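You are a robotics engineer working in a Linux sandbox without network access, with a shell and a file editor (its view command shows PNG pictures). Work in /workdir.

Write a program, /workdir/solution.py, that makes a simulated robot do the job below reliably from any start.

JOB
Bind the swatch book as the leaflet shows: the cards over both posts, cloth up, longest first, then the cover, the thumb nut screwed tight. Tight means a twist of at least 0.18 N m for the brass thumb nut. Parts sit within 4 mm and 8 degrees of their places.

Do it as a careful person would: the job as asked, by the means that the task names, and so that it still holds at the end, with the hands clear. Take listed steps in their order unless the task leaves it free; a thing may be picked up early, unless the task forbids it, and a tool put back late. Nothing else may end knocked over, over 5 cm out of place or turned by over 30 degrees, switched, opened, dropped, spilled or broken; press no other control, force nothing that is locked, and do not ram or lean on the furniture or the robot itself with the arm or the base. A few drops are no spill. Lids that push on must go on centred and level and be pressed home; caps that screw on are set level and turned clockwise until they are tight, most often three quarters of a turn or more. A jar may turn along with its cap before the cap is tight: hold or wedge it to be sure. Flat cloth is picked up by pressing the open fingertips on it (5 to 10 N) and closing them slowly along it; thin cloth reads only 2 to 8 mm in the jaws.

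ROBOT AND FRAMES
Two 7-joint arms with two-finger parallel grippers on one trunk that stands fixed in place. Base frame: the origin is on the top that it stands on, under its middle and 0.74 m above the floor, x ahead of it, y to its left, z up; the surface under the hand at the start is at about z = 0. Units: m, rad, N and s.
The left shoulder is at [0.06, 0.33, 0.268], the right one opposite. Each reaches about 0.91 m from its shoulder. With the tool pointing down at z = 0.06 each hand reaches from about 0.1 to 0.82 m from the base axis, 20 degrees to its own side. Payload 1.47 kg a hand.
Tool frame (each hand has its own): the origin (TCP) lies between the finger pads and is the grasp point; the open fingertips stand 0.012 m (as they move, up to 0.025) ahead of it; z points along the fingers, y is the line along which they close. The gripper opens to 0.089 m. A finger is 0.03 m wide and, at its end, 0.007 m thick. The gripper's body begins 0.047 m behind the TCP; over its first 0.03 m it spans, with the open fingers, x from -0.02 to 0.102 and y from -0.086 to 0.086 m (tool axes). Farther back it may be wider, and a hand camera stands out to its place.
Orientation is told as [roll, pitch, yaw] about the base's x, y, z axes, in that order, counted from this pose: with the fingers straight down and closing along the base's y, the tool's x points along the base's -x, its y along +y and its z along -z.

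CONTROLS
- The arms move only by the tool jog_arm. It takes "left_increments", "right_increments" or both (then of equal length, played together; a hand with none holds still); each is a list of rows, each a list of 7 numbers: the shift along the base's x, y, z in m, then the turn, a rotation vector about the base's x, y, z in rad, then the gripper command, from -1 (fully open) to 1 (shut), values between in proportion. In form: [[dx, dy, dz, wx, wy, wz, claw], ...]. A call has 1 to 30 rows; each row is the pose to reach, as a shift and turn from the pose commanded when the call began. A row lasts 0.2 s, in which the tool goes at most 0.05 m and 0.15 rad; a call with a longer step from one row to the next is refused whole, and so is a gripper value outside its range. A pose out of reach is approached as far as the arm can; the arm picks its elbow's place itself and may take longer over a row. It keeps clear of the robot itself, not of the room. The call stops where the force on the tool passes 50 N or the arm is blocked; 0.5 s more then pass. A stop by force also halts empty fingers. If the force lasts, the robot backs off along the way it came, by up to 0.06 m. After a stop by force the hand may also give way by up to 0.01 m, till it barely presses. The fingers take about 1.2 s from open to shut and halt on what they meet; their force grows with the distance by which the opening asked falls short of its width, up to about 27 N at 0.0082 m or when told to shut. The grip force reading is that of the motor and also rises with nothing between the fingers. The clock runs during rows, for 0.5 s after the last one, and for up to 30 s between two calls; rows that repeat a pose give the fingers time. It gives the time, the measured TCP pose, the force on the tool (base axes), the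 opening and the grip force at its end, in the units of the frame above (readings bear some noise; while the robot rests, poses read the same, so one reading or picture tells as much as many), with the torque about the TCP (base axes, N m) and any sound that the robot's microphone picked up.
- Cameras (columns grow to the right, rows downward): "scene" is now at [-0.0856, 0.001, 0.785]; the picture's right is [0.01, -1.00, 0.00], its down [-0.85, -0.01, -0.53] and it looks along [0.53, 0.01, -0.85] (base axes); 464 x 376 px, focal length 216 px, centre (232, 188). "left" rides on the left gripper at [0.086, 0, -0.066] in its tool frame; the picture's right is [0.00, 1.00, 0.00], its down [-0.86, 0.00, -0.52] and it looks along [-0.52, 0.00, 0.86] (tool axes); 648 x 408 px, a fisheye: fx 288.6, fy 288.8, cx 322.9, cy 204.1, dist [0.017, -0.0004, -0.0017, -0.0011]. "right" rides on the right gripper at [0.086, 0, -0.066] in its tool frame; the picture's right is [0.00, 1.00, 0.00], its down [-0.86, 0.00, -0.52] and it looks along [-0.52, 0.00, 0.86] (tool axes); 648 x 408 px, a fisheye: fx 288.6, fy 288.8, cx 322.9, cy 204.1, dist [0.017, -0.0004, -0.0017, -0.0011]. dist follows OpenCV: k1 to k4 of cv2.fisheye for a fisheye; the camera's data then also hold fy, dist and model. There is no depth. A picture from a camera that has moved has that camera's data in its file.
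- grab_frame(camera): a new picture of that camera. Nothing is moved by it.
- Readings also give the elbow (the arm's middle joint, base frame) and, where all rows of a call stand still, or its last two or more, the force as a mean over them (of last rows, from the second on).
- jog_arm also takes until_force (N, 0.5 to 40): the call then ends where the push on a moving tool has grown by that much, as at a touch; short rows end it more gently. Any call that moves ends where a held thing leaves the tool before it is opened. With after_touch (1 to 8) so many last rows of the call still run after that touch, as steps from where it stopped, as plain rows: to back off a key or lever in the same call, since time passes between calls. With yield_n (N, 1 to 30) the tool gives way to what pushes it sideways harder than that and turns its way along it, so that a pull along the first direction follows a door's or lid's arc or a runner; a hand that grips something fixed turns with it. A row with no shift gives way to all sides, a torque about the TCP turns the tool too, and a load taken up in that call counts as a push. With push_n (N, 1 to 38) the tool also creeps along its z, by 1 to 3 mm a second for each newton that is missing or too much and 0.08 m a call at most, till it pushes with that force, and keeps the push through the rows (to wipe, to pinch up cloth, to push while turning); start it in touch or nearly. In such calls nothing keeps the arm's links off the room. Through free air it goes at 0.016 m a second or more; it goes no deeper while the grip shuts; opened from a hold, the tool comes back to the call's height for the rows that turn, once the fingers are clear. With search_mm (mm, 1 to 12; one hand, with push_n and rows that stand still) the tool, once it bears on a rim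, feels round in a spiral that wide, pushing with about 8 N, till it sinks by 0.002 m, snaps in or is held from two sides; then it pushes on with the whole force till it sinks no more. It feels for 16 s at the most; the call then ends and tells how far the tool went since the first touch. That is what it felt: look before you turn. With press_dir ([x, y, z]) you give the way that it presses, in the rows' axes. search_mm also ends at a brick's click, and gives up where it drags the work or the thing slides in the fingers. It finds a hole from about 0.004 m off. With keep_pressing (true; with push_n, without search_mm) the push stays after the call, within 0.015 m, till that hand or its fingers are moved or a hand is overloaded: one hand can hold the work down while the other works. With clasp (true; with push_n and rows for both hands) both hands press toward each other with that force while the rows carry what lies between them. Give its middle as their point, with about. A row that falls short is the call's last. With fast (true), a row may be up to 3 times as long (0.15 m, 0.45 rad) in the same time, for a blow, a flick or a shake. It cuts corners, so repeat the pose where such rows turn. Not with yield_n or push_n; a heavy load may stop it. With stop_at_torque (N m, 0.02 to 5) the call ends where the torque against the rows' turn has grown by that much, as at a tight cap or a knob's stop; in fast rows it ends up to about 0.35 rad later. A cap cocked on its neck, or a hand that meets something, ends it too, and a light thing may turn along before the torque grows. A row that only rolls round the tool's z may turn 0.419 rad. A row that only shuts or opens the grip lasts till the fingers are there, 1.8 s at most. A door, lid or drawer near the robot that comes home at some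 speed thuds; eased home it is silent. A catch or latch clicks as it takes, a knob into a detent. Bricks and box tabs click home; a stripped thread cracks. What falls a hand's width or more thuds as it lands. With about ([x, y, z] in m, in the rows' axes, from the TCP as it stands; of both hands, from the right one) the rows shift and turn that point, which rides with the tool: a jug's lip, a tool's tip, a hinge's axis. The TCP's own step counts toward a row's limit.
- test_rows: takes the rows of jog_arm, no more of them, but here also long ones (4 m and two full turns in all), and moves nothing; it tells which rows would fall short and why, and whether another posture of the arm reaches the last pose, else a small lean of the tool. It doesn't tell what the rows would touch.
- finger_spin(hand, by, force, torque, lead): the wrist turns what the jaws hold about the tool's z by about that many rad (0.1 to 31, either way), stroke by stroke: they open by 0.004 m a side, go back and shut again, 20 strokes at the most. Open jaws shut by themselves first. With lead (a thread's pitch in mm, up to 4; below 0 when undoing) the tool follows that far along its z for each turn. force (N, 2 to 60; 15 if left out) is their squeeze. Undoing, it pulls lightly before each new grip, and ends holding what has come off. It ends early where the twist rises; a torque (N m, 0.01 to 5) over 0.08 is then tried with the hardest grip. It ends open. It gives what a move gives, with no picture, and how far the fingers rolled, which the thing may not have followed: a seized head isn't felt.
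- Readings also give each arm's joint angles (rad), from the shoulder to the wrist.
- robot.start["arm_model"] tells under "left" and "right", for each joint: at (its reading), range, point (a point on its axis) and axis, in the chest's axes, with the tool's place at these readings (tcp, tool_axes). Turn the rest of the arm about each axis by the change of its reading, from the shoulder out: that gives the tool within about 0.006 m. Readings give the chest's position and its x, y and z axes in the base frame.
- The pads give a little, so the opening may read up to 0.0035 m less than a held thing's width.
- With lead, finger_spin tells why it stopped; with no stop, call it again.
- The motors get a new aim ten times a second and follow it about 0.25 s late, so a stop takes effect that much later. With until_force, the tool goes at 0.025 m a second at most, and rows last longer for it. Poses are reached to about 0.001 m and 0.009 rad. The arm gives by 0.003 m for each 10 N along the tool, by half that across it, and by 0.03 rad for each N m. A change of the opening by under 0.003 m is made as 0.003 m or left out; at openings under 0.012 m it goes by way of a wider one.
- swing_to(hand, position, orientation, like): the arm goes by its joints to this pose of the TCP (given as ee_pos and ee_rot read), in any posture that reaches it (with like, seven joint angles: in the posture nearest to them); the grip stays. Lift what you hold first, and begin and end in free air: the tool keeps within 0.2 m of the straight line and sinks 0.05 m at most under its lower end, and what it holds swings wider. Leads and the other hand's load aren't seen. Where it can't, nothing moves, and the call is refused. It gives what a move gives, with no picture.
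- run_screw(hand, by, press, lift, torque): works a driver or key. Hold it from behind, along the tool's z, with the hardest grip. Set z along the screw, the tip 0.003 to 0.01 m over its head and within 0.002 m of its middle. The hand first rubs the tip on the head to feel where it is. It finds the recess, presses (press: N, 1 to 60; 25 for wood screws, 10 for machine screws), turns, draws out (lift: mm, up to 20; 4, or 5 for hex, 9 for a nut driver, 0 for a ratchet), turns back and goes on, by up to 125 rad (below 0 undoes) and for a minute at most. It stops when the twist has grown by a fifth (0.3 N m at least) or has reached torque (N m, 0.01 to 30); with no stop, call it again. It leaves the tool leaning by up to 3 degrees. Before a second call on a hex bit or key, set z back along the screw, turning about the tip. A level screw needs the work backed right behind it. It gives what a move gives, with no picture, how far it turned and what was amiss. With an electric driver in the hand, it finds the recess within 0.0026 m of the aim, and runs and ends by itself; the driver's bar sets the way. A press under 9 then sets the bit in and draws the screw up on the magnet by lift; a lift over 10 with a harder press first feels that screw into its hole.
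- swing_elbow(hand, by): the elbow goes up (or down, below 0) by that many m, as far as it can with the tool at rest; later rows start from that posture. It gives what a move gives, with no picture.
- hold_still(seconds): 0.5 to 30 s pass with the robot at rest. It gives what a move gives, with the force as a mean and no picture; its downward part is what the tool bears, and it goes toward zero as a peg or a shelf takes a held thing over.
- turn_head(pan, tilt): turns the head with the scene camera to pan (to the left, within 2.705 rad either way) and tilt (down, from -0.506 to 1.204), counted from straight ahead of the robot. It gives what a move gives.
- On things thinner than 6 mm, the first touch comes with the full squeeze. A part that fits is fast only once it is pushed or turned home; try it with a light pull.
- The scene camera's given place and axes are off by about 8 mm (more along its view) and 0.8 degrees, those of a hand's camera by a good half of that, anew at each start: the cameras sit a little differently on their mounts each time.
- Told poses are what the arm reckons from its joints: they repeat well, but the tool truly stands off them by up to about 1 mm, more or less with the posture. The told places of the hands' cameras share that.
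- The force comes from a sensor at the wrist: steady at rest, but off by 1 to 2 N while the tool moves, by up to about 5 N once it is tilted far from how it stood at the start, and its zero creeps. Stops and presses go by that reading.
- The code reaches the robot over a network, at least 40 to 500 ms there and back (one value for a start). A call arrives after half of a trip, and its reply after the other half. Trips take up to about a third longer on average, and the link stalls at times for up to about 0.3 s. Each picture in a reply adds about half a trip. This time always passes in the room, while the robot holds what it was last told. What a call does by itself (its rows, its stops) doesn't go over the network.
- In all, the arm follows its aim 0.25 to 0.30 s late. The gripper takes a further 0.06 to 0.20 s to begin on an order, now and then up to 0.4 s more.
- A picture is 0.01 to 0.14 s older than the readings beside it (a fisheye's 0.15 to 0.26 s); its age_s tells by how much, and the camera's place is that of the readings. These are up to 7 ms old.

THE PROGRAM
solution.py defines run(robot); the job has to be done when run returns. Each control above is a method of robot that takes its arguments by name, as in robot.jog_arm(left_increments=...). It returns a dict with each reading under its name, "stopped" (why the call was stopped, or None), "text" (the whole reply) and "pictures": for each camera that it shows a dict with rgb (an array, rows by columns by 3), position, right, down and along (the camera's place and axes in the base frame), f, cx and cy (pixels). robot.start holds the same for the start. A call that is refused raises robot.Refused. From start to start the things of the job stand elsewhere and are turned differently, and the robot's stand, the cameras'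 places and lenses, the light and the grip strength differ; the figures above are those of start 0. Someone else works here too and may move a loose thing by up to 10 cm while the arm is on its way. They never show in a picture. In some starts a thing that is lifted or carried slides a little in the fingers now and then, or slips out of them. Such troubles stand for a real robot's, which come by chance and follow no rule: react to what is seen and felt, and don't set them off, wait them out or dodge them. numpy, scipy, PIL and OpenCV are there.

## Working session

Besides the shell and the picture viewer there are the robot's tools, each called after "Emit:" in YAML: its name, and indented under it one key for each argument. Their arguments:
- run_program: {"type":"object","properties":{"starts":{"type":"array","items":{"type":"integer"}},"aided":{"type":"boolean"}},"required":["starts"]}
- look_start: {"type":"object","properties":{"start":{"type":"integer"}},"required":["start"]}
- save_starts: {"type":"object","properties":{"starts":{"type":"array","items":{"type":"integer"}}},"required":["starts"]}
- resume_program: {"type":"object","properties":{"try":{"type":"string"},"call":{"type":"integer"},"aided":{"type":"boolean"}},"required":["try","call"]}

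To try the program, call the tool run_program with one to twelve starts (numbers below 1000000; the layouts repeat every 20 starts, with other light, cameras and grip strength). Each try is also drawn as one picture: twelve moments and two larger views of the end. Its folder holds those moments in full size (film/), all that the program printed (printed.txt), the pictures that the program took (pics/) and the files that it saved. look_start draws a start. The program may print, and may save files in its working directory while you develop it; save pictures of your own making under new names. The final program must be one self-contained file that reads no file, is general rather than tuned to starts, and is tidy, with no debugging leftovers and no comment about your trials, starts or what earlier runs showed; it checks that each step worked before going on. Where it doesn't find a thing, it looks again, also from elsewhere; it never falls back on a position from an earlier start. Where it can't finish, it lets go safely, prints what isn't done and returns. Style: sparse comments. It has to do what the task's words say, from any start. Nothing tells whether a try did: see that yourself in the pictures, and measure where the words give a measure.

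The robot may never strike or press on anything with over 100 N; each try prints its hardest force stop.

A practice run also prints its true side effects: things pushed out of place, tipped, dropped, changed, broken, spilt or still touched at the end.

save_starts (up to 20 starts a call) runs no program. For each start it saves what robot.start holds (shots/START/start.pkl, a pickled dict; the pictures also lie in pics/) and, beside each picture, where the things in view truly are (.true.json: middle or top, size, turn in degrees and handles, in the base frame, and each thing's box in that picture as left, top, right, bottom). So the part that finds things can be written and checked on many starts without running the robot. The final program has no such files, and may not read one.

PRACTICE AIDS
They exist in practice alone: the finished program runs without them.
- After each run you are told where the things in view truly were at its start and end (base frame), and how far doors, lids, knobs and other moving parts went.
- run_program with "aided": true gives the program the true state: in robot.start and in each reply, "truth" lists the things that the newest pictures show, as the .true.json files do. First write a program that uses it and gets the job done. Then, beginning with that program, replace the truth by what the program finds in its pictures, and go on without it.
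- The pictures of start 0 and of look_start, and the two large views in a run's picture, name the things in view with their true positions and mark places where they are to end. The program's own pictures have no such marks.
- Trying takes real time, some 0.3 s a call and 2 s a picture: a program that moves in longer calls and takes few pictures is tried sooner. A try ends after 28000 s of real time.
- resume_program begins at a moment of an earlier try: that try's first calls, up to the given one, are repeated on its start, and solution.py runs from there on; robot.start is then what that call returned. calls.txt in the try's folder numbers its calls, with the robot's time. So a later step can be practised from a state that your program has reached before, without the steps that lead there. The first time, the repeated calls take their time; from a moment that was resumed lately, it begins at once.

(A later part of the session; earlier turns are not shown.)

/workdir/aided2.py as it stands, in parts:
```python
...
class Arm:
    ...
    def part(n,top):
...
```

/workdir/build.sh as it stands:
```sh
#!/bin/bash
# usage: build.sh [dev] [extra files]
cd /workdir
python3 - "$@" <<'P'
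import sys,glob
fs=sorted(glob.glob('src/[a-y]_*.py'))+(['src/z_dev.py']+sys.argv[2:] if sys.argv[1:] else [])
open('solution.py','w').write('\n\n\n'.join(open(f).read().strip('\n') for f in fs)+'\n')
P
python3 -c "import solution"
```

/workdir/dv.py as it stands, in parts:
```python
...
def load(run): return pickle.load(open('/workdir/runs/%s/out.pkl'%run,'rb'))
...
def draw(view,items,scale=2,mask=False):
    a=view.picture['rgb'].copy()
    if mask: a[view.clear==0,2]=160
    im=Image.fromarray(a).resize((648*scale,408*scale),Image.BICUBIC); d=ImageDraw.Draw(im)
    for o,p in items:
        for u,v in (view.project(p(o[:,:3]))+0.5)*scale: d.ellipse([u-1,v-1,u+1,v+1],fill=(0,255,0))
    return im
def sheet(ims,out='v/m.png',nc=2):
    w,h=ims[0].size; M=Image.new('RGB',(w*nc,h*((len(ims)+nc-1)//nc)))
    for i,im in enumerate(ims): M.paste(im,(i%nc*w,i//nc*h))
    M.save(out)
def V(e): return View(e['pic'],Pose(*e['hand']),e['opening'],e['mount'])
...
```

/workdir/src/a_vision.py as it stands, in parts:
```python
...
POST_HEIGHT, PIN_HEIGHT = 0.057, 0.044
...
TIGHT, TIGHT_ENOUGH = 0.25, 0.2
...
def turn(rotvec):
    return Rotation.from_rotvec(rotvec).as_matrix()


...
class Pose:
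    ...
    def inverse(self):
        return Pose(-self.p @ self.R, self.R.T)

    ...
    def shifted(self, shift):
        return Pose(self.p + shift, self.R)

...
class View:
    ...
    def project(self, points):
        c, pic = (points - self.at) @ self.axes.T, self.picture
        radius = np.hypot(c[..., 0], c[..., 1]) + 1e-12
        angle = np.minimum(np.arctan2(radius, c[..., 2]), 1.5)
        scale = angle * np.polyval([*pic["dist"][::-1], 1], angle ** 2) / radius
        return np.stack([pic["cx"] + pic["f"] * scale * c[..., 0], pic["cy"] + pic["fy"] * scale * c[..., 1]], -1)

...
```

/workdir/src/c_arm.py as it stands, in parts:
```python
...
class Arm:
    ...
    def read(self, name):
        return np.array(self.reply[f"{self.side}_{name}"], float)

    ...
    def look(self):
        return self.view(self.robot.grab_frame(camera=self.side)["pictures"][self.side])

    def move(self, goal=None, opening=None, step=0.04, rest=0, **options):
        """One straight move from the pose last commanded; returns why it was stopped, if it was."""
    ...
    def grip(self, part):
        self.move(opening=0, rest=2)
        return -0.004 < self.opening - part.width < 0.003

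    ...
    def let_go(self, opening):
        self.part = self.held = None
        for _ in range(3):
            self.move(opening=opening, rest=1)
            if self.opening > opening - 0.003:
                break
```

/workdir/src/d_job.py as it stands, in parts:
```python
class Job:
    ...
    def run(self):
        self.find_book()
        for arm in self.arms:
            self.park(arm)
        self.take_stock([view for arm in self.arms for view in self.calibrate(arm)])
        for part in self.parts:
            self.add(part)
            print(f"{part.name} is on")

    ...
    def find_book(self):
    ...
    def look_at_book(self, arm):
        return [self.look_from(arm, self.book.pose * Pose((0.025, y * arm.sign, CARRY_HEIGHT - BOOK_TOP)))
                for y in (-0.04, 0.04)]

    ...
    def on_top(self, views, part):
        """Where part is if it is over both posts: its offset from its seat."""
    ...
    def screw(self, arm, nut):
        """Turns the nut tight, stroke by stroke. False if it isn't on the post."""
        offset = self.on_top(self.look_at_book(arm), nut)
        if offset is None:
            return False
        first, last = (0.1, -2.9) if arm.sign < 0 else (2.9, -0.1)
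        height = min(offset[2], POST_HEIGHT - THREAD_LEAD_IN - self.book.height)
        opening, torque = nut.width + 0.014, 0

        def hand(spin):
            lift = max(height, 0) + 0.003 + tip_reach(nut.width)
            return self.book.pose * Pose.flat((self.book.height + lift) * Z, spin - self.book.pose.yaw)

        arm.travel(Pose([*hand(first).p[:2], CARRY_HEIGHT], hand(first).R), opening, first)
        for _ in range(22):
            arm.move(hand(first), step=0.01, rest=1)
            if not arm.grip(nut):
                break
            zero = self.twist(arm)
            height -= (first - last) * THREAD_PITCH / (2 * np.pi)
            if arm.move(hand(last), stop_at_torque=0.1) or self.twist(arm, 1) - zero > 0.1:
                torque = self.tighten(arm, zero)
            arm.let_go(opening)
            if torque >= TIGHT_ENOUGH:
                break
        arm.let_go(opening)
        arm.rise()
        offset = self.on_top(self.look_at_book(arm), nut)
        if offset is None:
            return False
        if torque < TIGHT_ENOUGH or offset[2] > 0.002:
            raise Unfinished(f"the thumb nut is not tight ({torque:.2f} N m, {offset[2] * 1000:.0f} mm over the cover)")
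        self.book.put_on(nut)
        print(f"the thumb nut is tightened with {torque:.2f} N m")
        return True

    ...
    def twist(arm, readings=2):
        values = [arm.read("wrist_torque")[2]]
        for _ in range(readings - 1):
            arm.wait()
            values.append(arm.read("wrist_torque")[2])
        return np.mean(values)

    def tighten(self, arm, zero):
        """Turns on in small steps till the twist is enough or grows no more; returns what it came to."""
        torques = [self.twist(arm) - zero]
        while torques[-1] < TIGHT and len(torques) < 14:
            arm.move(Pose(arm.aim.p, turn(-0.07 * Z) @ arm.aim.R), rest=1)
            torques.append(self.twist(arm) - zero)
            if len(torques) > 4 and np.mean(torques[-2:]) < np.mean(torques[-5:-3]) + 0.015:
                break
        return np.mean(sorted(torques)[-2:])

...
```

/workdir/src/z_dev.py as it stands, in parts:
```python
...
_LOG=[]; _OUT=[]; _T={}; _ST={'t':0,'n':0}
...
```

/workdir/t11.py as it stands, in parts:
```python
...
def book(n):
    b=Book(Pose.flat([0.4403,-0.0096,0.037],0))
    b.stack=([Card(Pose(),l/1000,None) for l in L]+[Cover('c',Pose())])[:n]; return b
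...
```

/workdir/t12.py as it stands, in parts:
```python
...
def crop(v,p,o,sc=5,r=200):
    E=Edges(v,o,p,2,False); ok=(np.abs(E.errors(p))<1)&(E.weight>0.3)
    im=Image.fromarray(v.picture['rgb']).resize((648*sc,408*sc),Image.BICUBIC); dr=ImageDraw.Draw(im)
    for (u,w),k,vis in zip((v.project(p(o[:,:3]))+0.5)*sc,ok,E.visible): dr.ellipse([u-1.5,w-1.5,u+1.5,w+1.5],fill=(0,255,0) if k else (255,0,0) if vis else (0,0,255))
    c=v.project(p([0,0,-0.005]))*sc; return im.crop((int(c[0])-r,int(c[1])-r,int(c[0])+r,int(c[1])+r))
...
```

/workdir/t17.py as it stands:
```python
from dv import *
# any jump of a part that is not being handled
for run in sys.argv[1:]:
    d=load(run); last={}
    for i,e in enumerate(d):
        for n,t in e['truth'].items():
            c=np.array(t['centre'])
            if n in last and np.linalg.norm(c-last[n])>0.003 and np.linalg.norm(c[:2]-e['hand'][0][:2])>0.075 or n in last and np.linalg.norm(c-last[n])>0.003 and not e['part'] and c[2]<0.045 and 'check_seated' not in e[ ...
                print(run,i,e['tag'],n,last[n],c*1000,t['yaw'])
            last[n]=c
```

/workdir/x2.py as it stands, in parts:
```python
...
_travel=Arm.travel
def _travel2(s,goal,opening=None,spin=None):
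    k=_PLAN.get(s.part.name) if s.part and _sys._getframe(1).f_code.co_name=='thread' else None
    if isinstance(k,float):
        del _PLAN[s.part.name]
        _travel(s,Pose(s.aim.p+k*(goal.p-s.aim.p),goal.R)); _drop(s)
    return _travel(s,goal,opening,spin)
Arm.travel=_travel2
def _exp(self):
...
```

```bash
cd /workdir && for s in 20 21 22 23; do echo == $s; grep -c 'put_back ->\|## search' runs/018_start$s/log.txt; grep 'screw\|tighten' runs/018_start$s/log.txt | tail -22 | sed 's/ r \[/ [/' | awk '{print}' | cut -c1-175 | grep -v look_at | sed -E 's/<[a-z_<]*//' | tail -17; done; python3 t17.py 018_start20 018_start21 018_start22 018_start23 2>&1 | tail -20
```

```text
== 20
0
429 728.7 tighten [440.4  39.2 108.1] rot[-0.003, 0.0, -2.023] F[0.0, 0.4, 0.5] T[-0.03, -0.06, 0.06] op27.6 [] 
430 ## tighten -> 0.0800  (best 0.00 of 0)
431 731.4 let_go [440.4  39.2 108.1] rot[-0.003, 0.002, -2.024] F[-0.4, -0.1, 0.4] T[0.0, -0.05, 0.0] op41.7 [] 
432 735.5 screw [440.4  39.  108.7] rot[-0.004, 0.0, 0.107] F[-0.3, 0.0, 0.4] T[0.01, -0.02, 0.0] op41.7 [] 
433 737.4 grip [440.3  39.3 108.7] rot[-0.004, 0.0, 0.107] F[-0.5, 1.4, 0.6] T[0.02, -0.05, 0.0] op27.6 [] 
435 739.7 screw [439.7  39.2 108.7] rot[0.0, 0.002, -0.037] F[-1.2, 0.9, 0.5] T[0.0, -0.04, -0.11] op27.3 ['stop_at_torque'] stopped in row 3 (right hand): the torque 
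437 742.0 tighten [439.9  39.3 108.7] rot[-0.002, 0.002, -0.1] F[-0.5, 0.6, 0.6] T[-0.01, -0.03, 0.16] op26.7 [] 
439 744.2 tighten [440.   39.3 108.7] rot[-0.001, 0.002, -0.173] F[-0.2, 0.1, 0.5] T[0.03, -0.03, 0.17] op26.7 [] 
441 746.5 tighten [440.   39.3 108.7] rot[0.0, 0.002, -0.241] F[0.0, -0.4, 0.4] T[0.04, -0.04, 0.19] op27.3 [] 
443 748.8 tighten [439.9  39.4 108.7] rot[0.0, 0.002, -0.307] F[-0.1, -0.2, 0.4] T[0.03, -0.03, 0.21] op27.3 [] 
445 751.1 tighten [439.8  39.4 108.6] rot[0.0, 0.002, -0.374] F[-0.1, 0.1, 0.3] T[0.02, -0.02, 0.26] op27.3 [] 
447 753.5 tighten [439.8  39.4 108.6] rot[0.0, 0.002, -0.447] F[-0.1, 0.0, 0.6] T[0.03, -0.03, 0.32] op27.3 [] 
449 755.8 tighten [439.9  39.4 108.6] rot[0.0, 0.002, -0.513] F[0.1, -0.2, 0.5] T[0.02, -0.03, 0.3] op27.3 [] 
450 ## tighten -> 0.2450  (best 0.00 of 0)
451 758.5 let_go [439.9  39.4 108.6] rot[0.0, 0.002, -0.527] F[-0.3, -0.1, 0.3] T[0.01, -0.03, 0.0] op41.7 [] 
452 759.6 let_go [439.9  39.4 108.6] rot[0.0, 0.002, -0.527] F[-0.2, -0.2, 0.3] T[0.01, -0.02, 0.0] op41.7 [] 
453 760.5 rise [440.7  38.7 140.9] rot[0.002, 0.001, -0.529] F[-0.3, -0.2, 0.6] T[0.04, -0.03, 0.01] op41.7 [] 
== 21
0
429 666.9 tighten [440.2  -8.  108.8] rot[0.0, -0.005, -2.038] F[-1.3, 0.0, -0.1] T[0.04, -0.04, 0.06] op27.1 [] 
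430 ## tighten -> 0.1025  (best 0.00 of 0)
431 669.5 let_go [440.5  -7.7 109.6] rot[0.0, -0.005, -2.047] F[-0.1, -0.6, 0.3] T[0.08, -0.03, 0.0] op41.5 [] 
432 673.5 screw [440.9  -7.5 109.5] rot[-0.002, 0.002, 0.105] F[-0.3, -0.2, 0.0] T[0.02, -0.04, 0.01] op41.5 [] 
433 675.2 grip [441.2  -8.  109.3] rot[-0.003, 0.002, 0.105] F[0.0, -2.2, 0.9] T[-0.02, -0.07, -0.01] op27.6 [] 
435 677.3 screw [441.8  -7.4 109.5] rot[-0.007, 0.0, -0.012] F[-0.3, -1.6, 0.0] T[0.03, -0.05, -0.08] op27.1 ['stop_at_torque'] stopped in row 3 (right hand): the torq
437 679.3 tighten [441.6  -7.7 109.5] rot[-0.005, 0.0, -0.08] F[-0.4, -1.4, 0.2] T[0.05, -0.07, 0.13] op27.1 [] 
439 681.3 tighten [441.6  -7.8 109.5] rot[-0.005, -0.002, -0.145] F[-0.2, -1.3, 0.4] T[0.05, -0.07, 0.16] op27.1 [] 
441 683.3 tighten [441.5  -8.1 109.5] rot[-0.006, -0.002, -0.216] F[0.1, -1.5, 0.1] T[0.02, -0.03, 0.18] op26.8 [] 
443 685.4 tighten [441.6  -8.1 109.6] rot[-0.009, -0.002, -0.285] F[0.0, -1.6, 0.2] T[0.05, -0.02, 0.26] op27.1 [] 
445 687.4 tighten [441.6  -8.6 109.5] rot[-0.005, -0.002, -0.356] F[-0.2, -3.2, 0.7] T[-0.01, -0.06, 0.26] op27.1 [] 
447 689.4 tighten [441.6  -8.  109.7] rot[-0.011, -0.003, -0.422] F[-0.5, -2.8, 0.4] T[-0.08, -0.08, 0.27] op27.1 [] 
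449 691.4 tighten [441.5  -8.3 109.7] rot[-0.009, 0.0, -0.494] F[0.1, -3.0, 0.1] T[-0.02, -0.02, 0.33] op27.1 [] 
450 ## tighten -> 0.2550  (best 0.00 of 0)
451 694.6 let_go [441.4  -7.8 108.9] rot[-0.009, 0.0, -0.503] F[-0.3, -0.5, 0.2] T[0.06, -0.06, -0.01] op41.5 [] 
452 695.5 let_go [441.6  -7.9 108.9] rot[-0.009, 0.0, -0.503] F[-0.3, -0.2, 0.1] T[0.02, -0.06, 0.0] op41.5 [] 
453 696.3 rise [442.   -7.9 139.8] rot[-0.007, 0.0, -0.503] F[-0.2, -0.5, -0.2] T[0.07, -0.05, 0.0] op41.5 [] 
== 22
1
438 751.7 tighten [439.8  -9.2 108.4] rot[-0.002, -0.002, -1.689] F[0.1, 0.7, 0.3] T[-0.02, -0.01, 0.02] op27.5 [] 
440 754.1 tighten [439.8  -9.5 108.3] rot[-0.002, -0.002, -1.761] F[-0.3, 0.2, 0.3] T[-0.02, 0.01, 0.03] op27.3 [] 
442 756.5 tighten [439.8  -9.5 108.3] rot[-0.002, -0.002, -1.833] F[-0.4, 0.3, 0.7] T[-0.01, -0.03, 0.04] op27.3 [] 
444 758.8 tighten [439.8  -9.5 108.3] rot[-0.002, -0.002, -1.902] F[0.0, -0.1, 0.5] T[-0.04, -0.04, 0.09] op27.3 [] 
446 761.1 tighten [439.8  -9.4 108.3] rot[-0.002, -0.002, -1.97] F[0.0, -0.2, 0.6] T[0.0, 0.0, 0.07] op27.3 [] 
448 763.5 tighten [439.8  -9.4 108.3] rot[-0.002, -0.001, -2.041] F[0.2, 0.4, 0.9] T[-0.08, -0.03, 0.13] op27.3 [] 
450 765.9 tighten [439.8  -9.6 108.3] rot[-0.002, -0.001, -2.108] F[-0.1, -0.1, 0.4] T[-0.02, -0.03, 0.08] op27.3 [] 
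452 768.2 tighten [439.8  -9.7 108.3] rot[-0.002, -0.002, -2.178] F[-0.1, -0.1, 0.5] T[-0.05, -0.01, 0.16] op26.7 [] 
454 770.5 tighten [439.9  -9.7 108.3] rot[-0.002, -0.002, -2.248] F[0.6, -0.3, 0.5] T[-0.01, 0.03, 0.13] op27.3 [] 
456 772.8 tighten [439.9  -9.6 108.3] rot[-0.002, -0.002, -2.316] F[0.4, -0.1, 0.4] T[0.04, -0.01, 0.17] op27.3 [] 
458 775.2 tighten [440.   -9.6 108.3] rot[-0.002, -0.002, -2.388] F[0.7, 0.6, 0.6] T[-0.11, 0.03, 0.21] op27.3 [] 
460 777.5 tighten [440.   -9.6 108.3] rot[-0.002, -0.002, -2.454] F[1.2, 0.0, 0.4] T[0.05, 0.07, 0.21] op27.3 [] 
462 779.9 tighten [440.1  -9.5 108.3] rot[-0.002, -0.002, -2.522] F[0.3, 0.4, 0.2] T[-0.03, -0.03, 0.27] op27.3 [] 
463 ## tighten -> 0.2075  (best 0.00 of 0)
464 782.6 let_go [440.1  -9.6 108.3] rot[-0.002, -0.002, -2.536] F[-0.1, -0.1, 0.3] T[0.01, -0.02, -0.01] op41.6 [] 
465 783.7 let_go [440.1  -9.5 108.2] rot[-0.002, -0.002, -2.536] F[0.0, 0.0, 0.4] T[-0.02, -0.01, -0.01] op41.6 [] 
466 784.7 rise [440.2 -10.2 140.1] rot[-0.002, 0.0, -2.536] F[-0.3, 0.1, 0.1] T[-0.04, -0.04, -0.02] op41.6 [] 
== 23
0
442 807.0 tighten [441.4  -9.6 109.1] rot[-0.005, 0.005, -0.321] F[-0.4, -2.8, 1.3] T[-0.03, -0.02, 0.16] op26.9 [] 
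444 809.6 tighten [441.1 -10.1 108.8] rot[-0.002, 0.005, -0.391] F[-0.3, -1.4, 0.2] T[0.06, -0.05, 0.16] op27.1 [] 
446 812.1 tighten [441.1 -10.  108.8] rot[0.0, 0.005, -0.457] F[0.5, -1.2, 0.2] T[0.04, -0.17, 0.13] op27.1 [] 
447 ## tighten -> 0.1275  (best 0.00 of 0)
448 815.1 let_go [441.   -9.8 109.1] rot[0.0, 0.005, -0.463] F[-0.3, -0.2, 0.1] T[0.02, -0.07, 0.0] op42.5 [] 
449 817.1 screw [441.   -9.7 108.1] rot[0.001, 0.002, 0.103] F[-0.1, -0.2, 0.3] T[0.03, -0.04, 0.0] op42.5 [] 
450 819.1 grip [441.   -9.6 108.1] rot[0.001, 0.002, 0.103] F[0.3, 0.2, 0.3] T[0.04, -0.07, -0.03] op27.1 [] 
452 821.4 screw [441.   -9.4 108.1] rot[0.002, 0.002, 0.096] F[-0.1, 1.1, 0.1] T[0.07, -0.08, -0.18] op26.9 ['stop_at_torque'] stopped in row 2 (right hand): the torqu
454 823.9 tighten [441.1  -9.7 108.1] rot[0.0, 0.002, 0.035] F[0.1, -1.0, 0.5] T[0.01, -0.05, 0.21] op27.1 [] 
456 826.4 tighten [441.1  -9.9 108.1] rot[0.0, 0.002, -0.035] F[0.0, -1.1, 0.2] T[0.03, -0.07, 0.17] op27.1 [] 
458 828.9 tighten [441.2  -9.9 108.1] rot[-0.003, 0.003, -0.107] F[-0.3, -2.9, 0.9] T[0.04, -0.07, 0.19] op27.1 [] 
460 831.4 tighten [441.3 -10.4 108.1] rot[-0.002, 0.004, -0.169] F[-0.1, -1.6, 0.6] T[-0.02, -0.08, 0.21] op27.1 [] 
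462 834.0 tighten [441.3 -10.6 108.1] rot[0.002, 0.007, -0.241] F[-0.1, -3.0, 0.4] T[-0.01, -0.01, 0.39] op27.1 [] 
463 ## tighten -> 0.2250  (best 0.00 of 0)
464 836.9 let_go [441.   -9.4 108.4] rot[0.002, -0.002, -0.253] F[-0.1, -0.3, 0.2] T[0.04, -0.03, 0.0] op41.5 [] 
465 838.2 let_go [441.   -9.4 108.4] rot[0.002, -0.002, -0.253] F[-0.2, -0.2, 0.2] T[0.03, -0.05, 0.0] op41.5 [] 
466 839.4 rise [440.2  -9.7 140.1] rot[0.004, -0.002, -0.251] F[-0.6, 0.3, 0.5] T[-0.02, -0.09, 0.0] op41.5 [] 
018_start20 20 look_at_book<check_seated<add green swatch card [0.38 0.04 0.05] [381.  39.  39.] -90.0
018_start20 30 look_at_book<check_seated<add orange swatch card [0.39 0.04 0.05] [386.  39.  43.] -90.0
018_start20 40 look_at_book<check_seated<add cream swatch card [0.39 0.04 0.05] [392.  39.  47.] -90.0
018_start20 48 look_at_book<check_seated<add blue swatch card [0.4  0.04 0.06] [398.  39.  51.] -90.0
018_start20 58 look_at_book<check_seated<add yellow swatch card [0.4  0.04 0.06] [402.  39.  55.] -90.0
018_start21 20 look_at_book<check_seated<add green swatch card [ 0.38 -0.01  0.05] [380. -10.  39.] -90.0
018_start21 30 look_at_book<check_seated<add orange swatch card [ 0.39 -0.01  0.05] [385.  -9.  43.] -90.0
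018_start21 40 look_at_book<check_seated<add cream swatch card [ 0.39 -0.01  0.05] [391. -10.  47.] -90.0
018_start21 48 look_at_book<check_seated<add blue swatch card [ 0.4  -0.01  0.06] [396. -10.  51.] -90.0
018_start22 20 look_at_book<check_seated<add green swatch card [ 0.38 -0.01  0.05] [380. -10.  39.] -90.0
018_start22 30 look_at_book<check_seated<add orange swatch card [ 0.39 -0.01  0.05] [385. -10.  43.] -90.0
018_start22 40 look_at_book<check_seated<add cream swatch card [ 0.39 -0.01  0.06] [391. -11.  47.] -90.0
018_start22 48 look_at_book<check_seated<add blue swatch card [ 0.4  -0.01  0.06] [397. -11.  51.] -90.0
018_start22 58 look_at_book<check_seated<add yellow swatch card [ 0.4  -0.01  0.06] [402. -11.  55.] -90.0
018_start22 105 approach<pick<add black book cover [ 0.28 -0.19  0.12] [ 280. -190.   40.] -90.0
018_start23 20 look_at_book<check_seated<add green swatch card [ 0.38 -0.01  0.05] [380. -10.  39.] -90.0
018_start23 30 look_at_book<check_seated<add orange swatch card [ 0.39 -0.01  0.05] [386.  -9.  43.] -90.0
018_start23 40 look_at_book<check_seated<add cream swatch card [ 0.39 -0.01  0.06] [391.  -9.  47.] -90.0
018_start23 48 look_at_book<check_seated<add blue swatch card [ 0.4  -0.01  0.06] [396.  -9.  51.] -90.0
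018_start23 58 look_at_book<check_seated<add yellow swatch card [ 0.4  -0.01  0.06] [402.  -9.  55.] -90.0
```

```bash
cd /workdir && grep -B14 -A3 'put_back ->' runs/018_start22/log.txt | cut -c1-170; for s in 20 21 22 23; do echo; grep 'check_hold -> True' runs/018_start$s/log.txt | sed -E 's/.*best ([0-9.]+) of ([0-9]+).*/\1/' | sort | head -6 | tr '\n' ' '; echo; grep 'on_top' runs/018_start$s/log.txt | cut -c1-120 | tail -4; grep -c "search_mm" runs/018_start$s/log.txt; done
```

```text
312 481.0 grip<pick<add r [ 283.4 -188.5   53.5] rot[-0.001, -0.002, 0.002] F[-0.1, 0.0, 0.3] T[0.0, -0.01, 0.0] op52.1 [] 
313   pic 102 check_hold<pick<add drift [ 0.21 -0.45  0.12]
313 ## check_hold -> True [ 11.14   0.34 -12.58]|[ 0.12 -0.48 -0.01] (best 0.80 of 1)
313 ## pick -> True  (best 0.80 of 1)
314 483.5 rise<lift<add r [ 282.4 -188.9  139.2] rot[-0.001, 0.0, 0.002] F[-0.2, 0.2, -0.2] T[-0.04, -0.04, -0.02] op52.1 [] 
315   pic 103 check_hold<add<run drift [ 0.69 -0.04  0.01]
315 ## check_hold -> True [ 10.78   0.42 -15.46]|[ 0.01 -0.18  0.05] (best 0.87 of 31)
316   pic 104 check_hold<add<run drift [ 0.6  -0.03  0.01]
316 ## check_hold -> True [ 10.84   0.42 -15.53]|[-0.05 -0.28  0.08] (best 0.86 of 1)
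317 486.9 travel<put_back<add r [ 281.7 -189.9  138.9] rot[-0.001, -0.002, 0.002] F[-0.1, 0.1, 0.0] T[-0.01, -0.02, -0.01] op52.1 [] 
318 488.4 put_back<add<run r [ 281.6 -190.    73.9] rot[-0.001, 0.0, 0.0] F[-0.4, 0.0, -0.1] T[-0.01, -0.04, -0.01] op52.1 [] 
319 490.1 put_back<add<run r [ 281.3 -189.9   57. ] rot[-0.001, 0.0, 0.002] F[-0.2, -0.2, 0.3] T[0.06, -0.03, -0.01] op52.1 ['until_force'] 
320 491.7 let_go<put_back<add r [ 281.3 -189.9   56.9] rot[-0.001, 0.0, 0.002] F[-0.3, -0.3, 0.0] T[0.04, -0.04, 0.0] op64.0 [] 
321 493.0 rise<put_back<add r [ 281.2 -190.1  139.8] rot[0.0, -0.003, 0.002] F[0.2, 0.2, -0.1] T[-0.03, 0.03, -0.01] op64.0 [] 
321 ## put_back -> None  (best 0.00 of 0)
322 494.5 travel<approach<pick r [ 282.3 -189.3  139.5] rot[-0.001, -0.002, 0.002] F[-0.2, 0.0, -0.2] T[0.0, -0.02, -0.01] op69.9 [] 
323   pic 105 approach<pick<add drift [ 0.51  0.21 -0.07]
323 ## spot -> True the cover face 1 [ 292.35 -189.58   40.73]|[-0.  0. -0.] (best 1.00 of 2)

0.69 0.69 0.71 0.73 0.74 0.75 
296 ## on_top -> [-1.25 -0.38 -1.62  0.06  0.46  0.12] the 66 mm card (best 0.91 of 1)
329 ## on_top -> [ 0.26 -0.59 -2.42 -0.26  0.17  0.12] the cover (best 1.00 of 1)
354 ## on_top -> [ 0.15  0.16  4.07 -0.18  0.31 -0.  ] the thumb nut (best 0.97 of 3)
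457 ## on_top -> [ 0.63  0.22 -1.71 -0.35  0.39 -0.  ] the thumb nut (best 0.98 of 3)
2

0.65 0.68 0.70 0.75 0.77 0.77 
296 ## on_top -> [ 0.17  0.68 -1.72  0.09  1.12  1.56] the 66 mm card (best 0.91 of 1)
329 ## on_top -> [-0.65  0.62 -2.13 -0.86  0.02  0.97] the cover (best 0.88 of 1)
354 ## on_top -> [-0.62 -0.27  4.35  0.66 -0.68  0.  ] the thumb nut (best 0.94 of 9)
457 ## on_top -> [ 0.32  0.77 -2.11 -0.55 -0.09  0.  ] the thumb nut (best 1.00 of 3)
3

0.70 0.71 0.72 0.74 0.75 0.76 
300 ## on_top -> [-0.72  0.65 -2.19 -0.26  0.34  0.51] the 66 mm card (best 0.95 of 1)
346 ## on_top -> [-0.71 -0.06 -2.73  0.16  0.58  1.09] the cover (best 1.00 of 1)
371 ## on_top -> [-0.16  0.    4.17 -0.17  0.88  0.  ] the thumb nut (best 0.96 of 3)
471 ## on_top -> [ 0.22  0.15 -2.23  0.79 -0.35 -0.  ] the thumb nut (best 0.98 of 3)
0

0.64 0.65 0.67 0.68 0.71 0.71 
294 ## on_top -> [ 0.29 -0.06 -0.93  0.25 -0.12  0.02] the 66 mm card (best 0.95 of 1)
324 ## on_top -> [-0.32 -0.27 -1.81 -0.15  0.23  0.96] the cover (best 1.00 of 1)
349 ## on_top -> [ 0.    0.12  4.42  0.12  0.15 -0.  ] the thumb nut (best 0.98 of 3)
470 ## on_top -> [ 0.26  0.62 -1.54 -0.33  0.02 -0.  ] the thumb nut (best 1.00 of 3)
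1
```

```bash
cd /workdir && python3 - <<'E'
p='src/d_job.py'; s=open(p).read()
s=s.replace("opening, torque = nut.width + 0.014, 0\n","opening, torques = nut.width + 0.014, [0, 0]\n")
s=s.replace('''            if not arm.grip(nut):
                break
            zero = self.twist(arm)
''','''            zero = self.twist(arm)
            if not arm.grip(nut):
                break
''')
s=s.replace('''                torque = self.tighten(arm, zero)
            arm.let_go(opening)
            if torque >= TIGHT_ENOUGH:
                break
''','''                torques.append(self.tighten(arm, zero))
            arm.let_go(opening)
            if torques[-1] >= TIGHT or min(torques[-2:]) >= TIGHT_ENOUGH:
                break
''')
s=s.replace('''        if torque < TIGHT_ENOUGH or offset[2] > 0.002:''','''        torque = max(torques)
        if torque < TIGHT_ENOUGH or offset[2] > 0.002:''')
s=s.replace('''        while torques[-1] < TIGHT and len(torques) < 14:''','''        while len(torques) < 3 or np.mean(torques[-3:]) < TIGHT and len(torques) < 16:''')
s=s.replace('''            if len(torques) > 4 and np.mean(torques[-2:]) < np.mean(torques[-5:-3]) + 0.015:
                break
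        return np.mean(sorted(torques)[-2:])''','''            if len(torques) > 5 and np.mean(torques[-3:]) < np.mean(torques[-6:-3]) + 0.015:
                break
        return np.mean(torques[-3:])''')
open(p,'w').write(s)
s=open('x2.py').read()
s=s.replace("    return _travel(s,goal,opening,spin)\nArm","""    if k=='droop':
        del _PLAN[s.part.name]; J=_ST['job']
        tip=J.book.pose*Pose((POST_HEIGHT+0.002)*Z,turn(0.5*Y))*Pose((-0.011,0,0.004))*s.held.inverse()
        _travel(s,tip.shifted(0.04*Z)); s.move(tip); s.move(tip.shifted(-0.013*Z),step=0.003,rest=1); s.move(tip.shifted(0.06*Z))
        _LOG.append('!!!! DROOP'); _travel(s,Pose([goal.p[0],goal.p[1],0.15],goal.R)); return True
    return _travel(s,goal,opening,spin)
Arm""")
s=s.replace("    self.find_book()","    _ST['job']=self; self.find_book()")
open('x2.py','w').write(s)
E
cat > x3.py <<'E'
def _TABLE(job):
    job.todo=[job.parts[i] for i in (0,1,2,9,10)]; job.screw=lambda a,n:a.look() and job.on_top(job.look_at_book(a),n) is not None
    return {0:'droop',1:'droop',2:0.7,9:0.7,10:0.5}
E
./build.sh dev x2.py x3.py
```

```text
(no output)
```

Emit:
run_program:
  starts: [7]
  aided: true

```text
start 7: the program ran to its end; ended at 532 s after 351 calls; force stops 0; side effects: none; picture: runs/019_start7/film.png
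truly, at the start (base frame, m): green swatch card middle [0.332, 0.085, 0.038], turned -90.0 degrees; orange swatch card middle [0.434, -0.19, 0.038], turned -90.0 degrees; cream swatch card middle [0.439, 0.255, 0.038], turned -90.0 degrees; blue swatch card middle [0.315, 0.17, 0.038], turned -90.0 degrees; yellow swatch card middle [0.45, -0.105, 0.038], turned -90.0 degrees; purple swatch card middle [0.455, 0.17, 0.038], turned -90.0 degrees; teal swatch card middle [0.299, -0.105, 0.038], turned -90.0 degrees; red swatch card middle [0.293, 0.255, 0.038], turned -90.0 degrees; pink swatch card middle [0.472, 0.085, 0.038], turned -90.0 degrees; black book cover middle [0.282, -0.19, 0.04], turned -90.0 degrees; brass thumb nut middle [0.36, -0.275, 0.035], turned -90.0 degrees; swatch book back middle [0.38, -0.01, 0.061], turned -90.0 degrees; swatch work board middle [0.38, -0.01, 0.018], turned -90.0 degrees; swatch book leaflet middle [0.644, 0.004, 0.133], turned -88.0 degrees; teal t-shirt middle [0.527, 0.504, 0.036], its own corners (two of the hem, then the upper outer ends) [[0.519, 0.522, 0.025], [0.513, 0.502, 0.005], [0.588, 0.485, 0.005], [0.423, 0.48, 0.012]], the middle of its top edge [0.524, 0.442, 0.005], 19% lying open; sample basket middle [0.52, 0.5, 0.03], turned -90.0 degrees
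truly, at the end (base frame, m): green swatch card middle [0.38, -0.009, 0.039], turned -90.0 degrees; orange swatch card middle [0.386, -0.009, 0.043], turned -90.0 degrees; cream swatch card middle [0.392, -0.008, 0.047], turned -93.0 degrees; blue swatch card middle [0.315, 0.17, 0.038], turned -90.0 degrees; yellow swatch card middle [0.45, -0.105, 0.038], turned -90.0 degrees; purple swatch card middle [0.455, 0.17, 0.038], turned -90.0 degrees; teal swatch card middle [0.299, -0.105, 0.038], turned -90.0 degrees; red swatch card middle [0.293, 0.255, 0.038], turned -90.0 degrees; pink swatch card middle [0.472, 0.083, 0.038], turned -91.0 degrees; black book cover middle [0.385, -0.066, 0.043], turned -92.0 degrees; brass thumb nut middle [0.36, -0.275, 0.035], turned -90.0 degrees; teal t-shirt middle [0.527, 0.504, 0.036], its own corners (two of the hem, then the upper outer ends) [[0.519, 0.522, 0.025], [0.513, 0.502, 0.005], [0.588, 0.485, 0.005], [0.423, 0.48, 0.012]], the middle of its top edge [0.524, 0.442, 0.005], 19% lying open; sample basket middle [0.52, 0.5, 0.03], turned -90.0 degrees; checked neckerchief middle [0.542, -0.518, 0.021], its own corners [[0.514, -0.556, 0.001], [0.441, -0.469, 0.004], [0.515, -0.456, 0.025], [0.67, -0.607, 0.001]], 26% lying open; swatch book back middle [0.38, -0.009, 0.061], turned -90.0 degrees; swatch work board middle [0.38, -0.01, 0.018], turned -90.0 degrees
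{'the 151 mm card': 'droop', 'the 139 mm card': 'droop', 'the 131 mm card': 0.7, 'the cover': 0.7, 'the thumb nut': 0.5}
the 151 mm card is on 137.9
the 139 mm card is on 180.7
DROP the 131 mm card [0.45 0.07 0.14] 205.0
the 131 mm card is on 287.7
DROP the cover [ 0.39 -0.06  0.14] 309.9
Stopped: the cover would not go on. Not done: the 117 mm card, the 106 mm card, the 95 mm card, the 84 mm card, the 73 mm card, the 66 mm card, the cover, the thumb nut.
```

```bash
cd /workdir && grep '##\|!!!!' runs/019_start7/log.txt | cut -c1-150 | grep -v 'measure_posts -> True' | awk '/## spot/{if($1==p)next; p=$1} {print}' | head -130
```

```text
15 ## calibrate -> (, , , , , ) [-3.31  1.04  6.32 -0.54 -0.37  0.12][439.99 -10.77  36.99]|[ 0.   -0.    0.21] (best 1.00 of 308)
29 ## calibrate -> (, , , , , ) [ 4.64 -1.28  2.57 -0.06  0.02 -0.12][440.43 -10.89  36.98]|[-0.   -0.01 -0.21] (best 1.00 of 275)
29 ## take_stock -> None 
37 ## spot -> True the 151 mm card face 1 [392.28  84.9   37.84]|[-0.    0.    0.21] (best 0.99 of 2)
39 ## spot -> True the 151 mm card face 1 [392.28  85.1   37.97]|[-0.    0.    0.27] (best 0.90 of 2)
43 ## check_hold -> True [  6.91  -0.16 -12.88]|[ 0.1   0.22 -0.1 ] (best 0.83 of 1)
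43 ## pick -> True  (best 0.83 of 1)
45 ## check_hold -> True [  7.01  -0.2  -13.06]|[ 0.18  0.27 -0.12] (best 0.82 of 1)
!!!! DROOP
51 ## check_hold -> True [  7.13  -0.27 -13.21]|[ 0.12  0.25 -0.05] (best 0.84 of 1)
57 ## lower -> True [-0.42 -0.66  9.91]|[ 0.12  0.08 -0.18] (best 0.00 of 0)
58 ## check_hold -> True [  6.83  -0.23 -12.83]|[ 0.19  0.26 -0.06] (best 0.72 of 31)
64 ## on_top -> [-0.67 -0.55 -1.44 -0.16  0.04 -0.1 ] the 151 mm card (best 0.90 of 1)
64 ## add -> None  (best 0.77 of 1)
71 ## spot -> True the 139 mm card face 1 [ 488.08 -190.44   39.36]|[-0.   -0.   -0.13] (best 0.98 of 2)
73 ## spot -> True the 139 mm card face 1 [ 488.36 -189.98   39.26]|[-0.    0.   -0.15] (best 1.00 of 2)
77 ## check_hold -> True [  7.68  -0.02 -11.54]|[-0.21  0.37 -0.16] (best 0.91 of 1)
77 ## pick -> True  (best 0.91 of 1)
79 ## check_hold -> True [  7.69   0.02 -11.6 ]|[-0.54  0.45 -0.24] (best 0.83 of 1)
!!!! DROOP
85 ## check_hold -> True [  7.78  -0.06 -11.68]|[-0.68  0.5  -0.28] (best 0.78 of 1)
91 ## lower -> True [ 0.06 -0.33 14.78]|[-0.11  0.1   0.05] (best 0.00 of 0)
92 ## check_hold -> True [  7.84   0.04 -11.69]|[-0.74  0.42 -0.32] (best 0.79 of 1)
98 ## on_top -> [ 0.23 -1.06 -0.63 -0.11  0.01 -0.7 ] the 139 mm card (best 0.93 of 1)
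98 ## add -> None  (best 0.86 of 1)
105 ## spot -> True the 131 mm card face 1 [488.21 254.58  38.08]|[0.   0.   0.24] (best 1.00 of 2)
107 ## spot -> True the 131 mm card face 1 [488.57 254.85  38.5 ]|[-0.   -0.    0.26] (best 0.87 of 3)
111 ## check_hold -> True [  6.78  -0.01 -12.37]|[ 0.2   0.21 -0.21] (best 0.77 of 1)
111 ## pick -> True  (best 0.77 of 1)
113 ## check_hold -> True [  6.5   -0.17 -12.13]|[ 0.25  0.07 -0.3 ] (best 0.64 of 31)
!!!! DROP the 131 mm card at [448.2  68.4 136. ]|[-0.11  0.   -0.52]
118 ## check_hold -> False None (best 0.00 of 0)
123 ## on_top -> None the 131 mm card (best 0.58 of 7)
129 ## spot -> False the 131 mm card face 1 [439.69 -10.65  47.81]|[ 4.85 -1.   -0.21] (best 1.00 of 21)
131 ## spot -> True the 131 mm card face 1 [457.26  63.08  46.27]|[-0.   -0.    0.63] (best 1.00 of 48)
131 ## search -> None  (best 1.00 of 48)
131 ## pick -> False  (best 1.00 of 48)
133 ## spot -> True the 131 mm card face 1 [459.06  64.41  43.  ]|[ 0.   -0.   -0.06] (best 0.93 of 3)
135 ## spot -> True the 131 mm card face 1 [459.24  64.72  42.92]|[ 0.16 -1.86 -0.02] (best 0.89 of 3)
140 ## check_hold -> True [  6.29  -0.09 -20.38]|[-0.24 -0.04 -0.09] (best 0.86 of 1)
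140 ## pick -> True  (best 0.86 of 1)
142 ## check_hold -> True [  6.42  -0.26 -20.65]|[-0.16  0.04 -0.19] (best 0.79 of 1)
143 ## check_hold -> True [  6.35  -0.32 -20.57]|[-0.08 -0.02 -0.24] (best 0.79 of 1)
148 ## put_back -> None  (best 0.00 of 0)
150 ## spot -> True the 131 mm card face 1 [486.88 253.41  38.48]|[-0.    0.    0.41] (best 0.98 of 2)
152 ## spot -> True the 131 mm card face 1 [486.97 253.44  38.38]|[-0.    0.    0.37] (best 0.91 of 2)
156 ## check_hold -> True [  6.72  -0.02 -12.33]|[-0.17  0.11 -0.05] (best 0.74 of 31)
156 ## pick -> True  (best 0.74 of 31)
158 ## check_hold -> True [  7.66  -0.08 -12.79]|[-0.24  0.68 -0.04] (best 0.70 of 31)
160 ## check_hold -> True [  6.77  -0.07 -12.39]|[-0.21  0.19 -0.07] (best 0.73 of 31)
170 ## lower -> True [-0.04  0.02 18.14]|[ 0.19 -0.09 -0.29] (best 0.00 of 0)
171 ## check_hold -> True [  6.84  -0.08 -12.41]|[-0.26  0.18 -0.04] (best 0.68 of 31)
177 ## on_top -> [ 0.15  0.43 -1.24 -0.39 -0.07  0.12] the 131 mm card (best 0.92 of 1)
177 ## add -> None  (best 0.87 of 1)
184 ## spot -> True the cover face 1 [ 293.31 -190.9    41.25]|[ 0.    0.   -0.21] (best 1.00 of 2)
186 ## spot -> True the cover face 1 [ 293.35 -190.44   42.09]|[-0.    0.   -0.14] (best 1.00 of 2)
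190 ## check_hold -> True [10.74 -0.16 -9.54]|[ 0.02 -0.44 -0.04] (best 0.84 of 1)
190 ## pick -> True  (best 0.84 of 1)
192 ## check_hold -> True [10.79 -0.18 -9.5 ]|[ 0.16 -0.09 -0.05] (best 0.86 of 1)
!!!! DROP the cover at [386.1 -64.3 137.3]|[ 0.17  0.11 -0.4 ]
197 ## check_hold -> False None (best 0.00 of 0)
202 ## on_top -> None the cover (best 0.33 of 7)
208 ## spot -> False the cover face 1 [440.12 -10.26 127.23]|[ 0.16  0.31 -0.45] (best 0.97 of 20)
210 ## spot -> True the cover face 1 [381.49 -61.7   63.39]|[ -0.     0.   178.58] (best 0.98 of 11)
210 ## search -> None  (best 0.98 of 11)
210 ## pick -> False  (best 0.98 of 11)
213 ## spot -> True the cover face 1 [388.81 -65.3   59.42]|[ -9.31   4.58 178.26] (best 0.92 of 8)
215 ## spot -> True the cover face 1 [385.06 -66.55  51.4 ]|[ -0.25   7.05 178.89] (best 0.83 of 7)
220 ## pick -> False  (best 0.83 of 7)
223 ## spot -> True the cover face 1 [392.15 -65.65  61.63]|[ -0.    0.  178.3] (best 0.93 of 8)
225 ## spot -> False the cover face 1 [392.15 -65.65  61.63]|[ -0.    0.  178.3] (best 0.69 of 10)
229 ## spot -> True the cover face 1 [389.49 -64.97  64.48]|[-3.36 15.66 -1.86] (best 0.97 of 15)
229 ## search -> None  (best 0.97 of 15)
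229 ## pick -> False  (best 0.97 of 15)
231 ## spot -> True the cover face 1 [386.96 -63.81  59.04]|[-2.9  10.53 -0.87] (best 0.98 of 21)
233 ## spot -> False the cover face 1 [386.96 -63.81  59.04]|[-2.9  10.53 -0.87] (best 0.96 of 11)
238 ## pick -> False  (best 0.96 of 12)
241 ## spot -> True the cover face 1 [392.28 -65.75  51.94]|[-4.7   7.01 -2.24] (best 0.97 of 23)
243 ## spot -> True the cover face 1 [389.5  -64.09  54.13]|[-6.13  7.72 -3.72] (best 0.87 of 1)
248 ## pick -> False  (best 0.87 of 1)
251 ## spot -> True the cover face 1 [392.53 -65.94  50.57]|[-5.13  4.84 -2.91] (best 0.98 of 18)
253 ## spot -> True the cover face 1 [389.33 -63.62  53.99]|[-5.94  7.05 -4.15] (best 0.95 of 8)
258 ## pick -> False  (best 0.95 of 8)
261 ## spot -> True the cover face 1 [386.26 -63.4   59.54]|[-5.75 10.57 -3.94] (best 0.86 of 1)
263 ## spot -> False the cover face 1 [386.26 -63.4   59.54]|[-5.75 10.57 -3.94] (best 0.96 of 16)
268 ## pick -> False  (best 0.96 of 17)
271 ## spot -> True the cover face 1 [391.29 -64.82  53.85]|[-5.6   8.51 -3.75] (best 0.98 of 22)
273 ## spot -> True the cover face 1 [388.32 -61.76  56.6 ]|[-3.19 10.07 -1.42] (best 0.97 of 9)
278 ## pick -> False  (best 0.97 of 9)
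281 ## spot -> True the cover face 1 [391.73 -64.94  53.46]|[-5.52  8.43 -3.62] (best 0.98 of 17)
283 ## spot -> True the cover face 1 [392.11 -64.71  51.63]|[-6.69  5.72 -3.99] (best 0.96 of 11)
288 ## pick -> False  (best 0.96 of 11)
291 ## spot -> True the cover face 1 [386.39 -63.24  59.83]|[-5.54 11.01 -4.24] (best 0.98 of 19)
293 ## spot -> False the cover face 1 [386.39 -63.24  59.83]|[-5.54 11.01 -4.24] (best 0.96 of 17)
298 ## pick -> False  (best 0.96 of 18)
301 ## spot -> True the cover face 1 [389.18 -63.89  57.62]|[-6.16 11.28 -4.63] (best 0.98 of 26)
303 ## spot -> True the cover face 1 [391.3  -63.09  55.67]|[-7.45 11.67 -5.9 ] (best 0.97 of 8)
308 ## pick -> False  (best 0.97 of 8)
311 ## spot -> True the cover face 1 [381.82 -61.71  62.8 ]|[-4.16  3.42 -2.66] (best 0.97 of 17)
313 ## spot -> True the cover face 1 [391.39 -64.37  52.59]|[-6.82  7.11 -4.42] (best 0.96 of 11)
318 ## pick -> False  (best 0.96 of 11)
321 ## spot -> True the cover face 1 [386.16 -63.03  59.47]|[-5.69 10.74 -4.47] (best 0.98 of 21)
323 ## spot -> False the cover face 1 [386.16 -63.03  59.47]|[-5.69 10.74 -4.47] (best 0.96 of 15)
328 ## pick -> False  (best 0.96 of 16)
331 ## spot -> True the cover face 1 [388.7  -63.46  58.1 ]|[-6.28 11.64 -4.72] (best 0.98 of 26)
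333 ## spot -> True the cover face 1 [390.7  -61.45  56.59]|[-2.85 12.73 -2.41] (best 0.97 of 9)
338 ## pick -> False  (best 0.97 of 9)
341 ## spot -> True the cover face 1 [386.8  -63.41  58.92]|[-5.86 10.39 -4.52] (best 0.97 of 20)
343 ## spot -> False the cover face 1 [386.8  -63.41  58.92]|[-5.86 10.39 -4.52] (best 0.97 of 15)
348 ## pick -> False  (best 0.97 of 16)
```

```bash
cd /workdir && cat > t27.py <<'E'
from dv import *
d=load(sys.argv[1]); ims=[]
for i,e in enumerate(d):
    if e['n'] in map(int,sys.argv[2:]):
        v=V(e); t=e['truth']['black book cover']; print(i,e['n'],t); c=v.project(np.array(t['centre'])); im=draw(v,[],3); ims.append(im.crop([int(3*c[0])-300,int(3*c[1])-250,int(3*c[0])+300,int(3*c[1])+250]))
sheet(ims,nc=3)
E
python3 t27.py 019_start7 208 210 213 215 241 243 | cut -c1-300; awk '$1>=216 && $1<=220 || $1>=244 && $1<=248' runs/019_start7/log.txt | cut -c1-200;  awk '$1>=46 && $1<=50' runs/019_start7/log.txt | cut -c1-200
```

```text
67 208 {'name': 'black book cover', 'centre': [0.385, -0.067, 0.043], 'size': [0.052, 0.052, 0.008], 'yaw': -91.0, 'tilt': 4, 'foot_top_z': [0.037, 0.049]}
68 210 {'name': 'black book cover', 'centre': [0.385, -0.067, 0.043], 'size': [0.052, 0.052, 0.008], 'yaw': -91.0, 'tilt': 4, 'foot_top_z': [0.037, 0.049]}
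69 213 {'name': 'black book cover', 'centre': [0.385, -0.067, 0.043], 'size': [0.052, 0.052, 0.008], 'yaw': -91.0, 'tilt': 4, 'foot_top_z': [0.037, 0.049]}
70 215 {'name': 'black book cover', 'centre': [0.385, -0.067, 0.043], 'size': [0.052, 0.052, 0.008], 'yaw': -91.0, 'tilt': 4, 'foot_top_z': [0.037, 0.049]}
76 241 {'name': 'black book cover', 'centre': [0.385, -0.067, 0.043], 'size': [0.052, 0.052, 0.008], 'yaw': -91.0, 'tilt': 4, 'foot_top_z': [0.037, 0.049]}
77 243 {'name': 'black book cover', 'centre': [0.385, -0.067, 0.043], 'size': [0.052, 0.052, 0.008], 'yaw': -91.0, 'tilt': 4, 'foot_top_z': [0.037, 0.049]}
216 340.6 pick<add<_exp r [395.5 -63.2  84.1] rot[0.084, 0.009, 3.117] F[0.5, 0.2, 0.6] T[0.0, 0.07, -0.01] op57.6 ['until_force'] ]
217 342.1 pick<add<_exp r [395.5 -64.9  72.9] rot[0.082, 0.007, 3.115] F[0.4, -0.1, 1.0] T[0.06, 0.03, -0.02] op57.6 ['until_force'] stopped in row 4 (right hand): the force on the tool changed by as 
218 343.0 pick<add<_exp r [395.2 -65.1  73.8] rot[0.084, 0.007, 3.115] F[0.0, 0.2, 0.2] T[-0.03, 0.0, -0.01] op57.6 [] ]
219 345.0 grip<pick<add r [395.3 -65.1  73.9] rot[0.084, 0.007, 3.115] F[0.0, 0.2, 0.3] T[-0.02, 0.0, -0.01] op0.0 [] ]
220 347.1 let_go<pick<add r [395.3 -65.   73.8] rot[0.084, 0.007, 3.115] F[0.0, 0.2, 0.3] T[-0.03, 0.02, -0.01] op57.6 [] ]
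220 ## pick -> False  (best 0.83 of 7)
244 379.8 pick<add<_exp r [362.8 -57.9  90.3] rot[-0.105, 0.135, -0.079] F[0.2, 0.2, 0.8] T[-0.02, 0.03, -0.01] op58.3 ['until_force'] ]
245 381.3 pick<add<_exp r [360.6 -59.6  75.1] rot[-0.103, 0.135, -0.079] F[0.0, -0.5, 3.2] T[0.04, -0.04, -0.02] op58.3 ['until_force'] ]
246 382.1 pick<add<_exp r [360.6 -59.6  75.2] rot[-0.103, 0.135, -0.079] F[0.1, -0.3, 1.7] T[-0.01, -0.02, -0.01] op58.3 [] ]
247 384.3 grip<pick<add r [360.4 -59.4  75.5] rot[-0.108, 0.133, -0.078] F[0.2, 0.4, 0.6] T[-0.05, 0.03, 0.0] op0.0 [] ]
248 386.2 let_go<pick<add r [360.1 -59.9  75.2] rot[-0.11, 0.135, -0.078] F[-1.0, -1.8, 0.3] T[-0.1, 0.05, 0.0] op57.6 [] ]
248 ## pick -> False  (best 0.87 of 1)
46 116.5 travel<_travel2<thread l [433.  -11.1 159.3] rot[-0.002, 0.49, -0.002] F[0.2, -0.1, 0.1] T[0.04, -0.03, -0.03] op52.0 [] ]
47 117.5 _travel2<thread<add l [432.7  -9.9 119.8] rot[-0.005, 0.496, -0.002] F[0.3, -0.1, 0.4] T[0.04, -0.02, -0.03] op52.0 [] ]
48 119.3 _travel2<thread<add l [436.3 -11.  113.8] rot[-0.009, 0.485, -0.002] F[1.9, -0.1, 12.5] T[0.09, -0.13, -0.04] op52.0 [] ]
49 120.4 _travel2<thread<add l [428.8  -9.2 172.2] rot[0.002, 0.505, 0.004] F[0.0, -0.2, 0.0] T[0.07, -0.02, -0.04] op52.0 [] ]
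50 122.3 travel<_travel2<thread l [434.3 -10.6 150.4] rot[0.0, -0.005, -0.003] F[0.2, -0.3, -0.1] T[0.05, 0.02, 0.01] op51.7 [] ]
```

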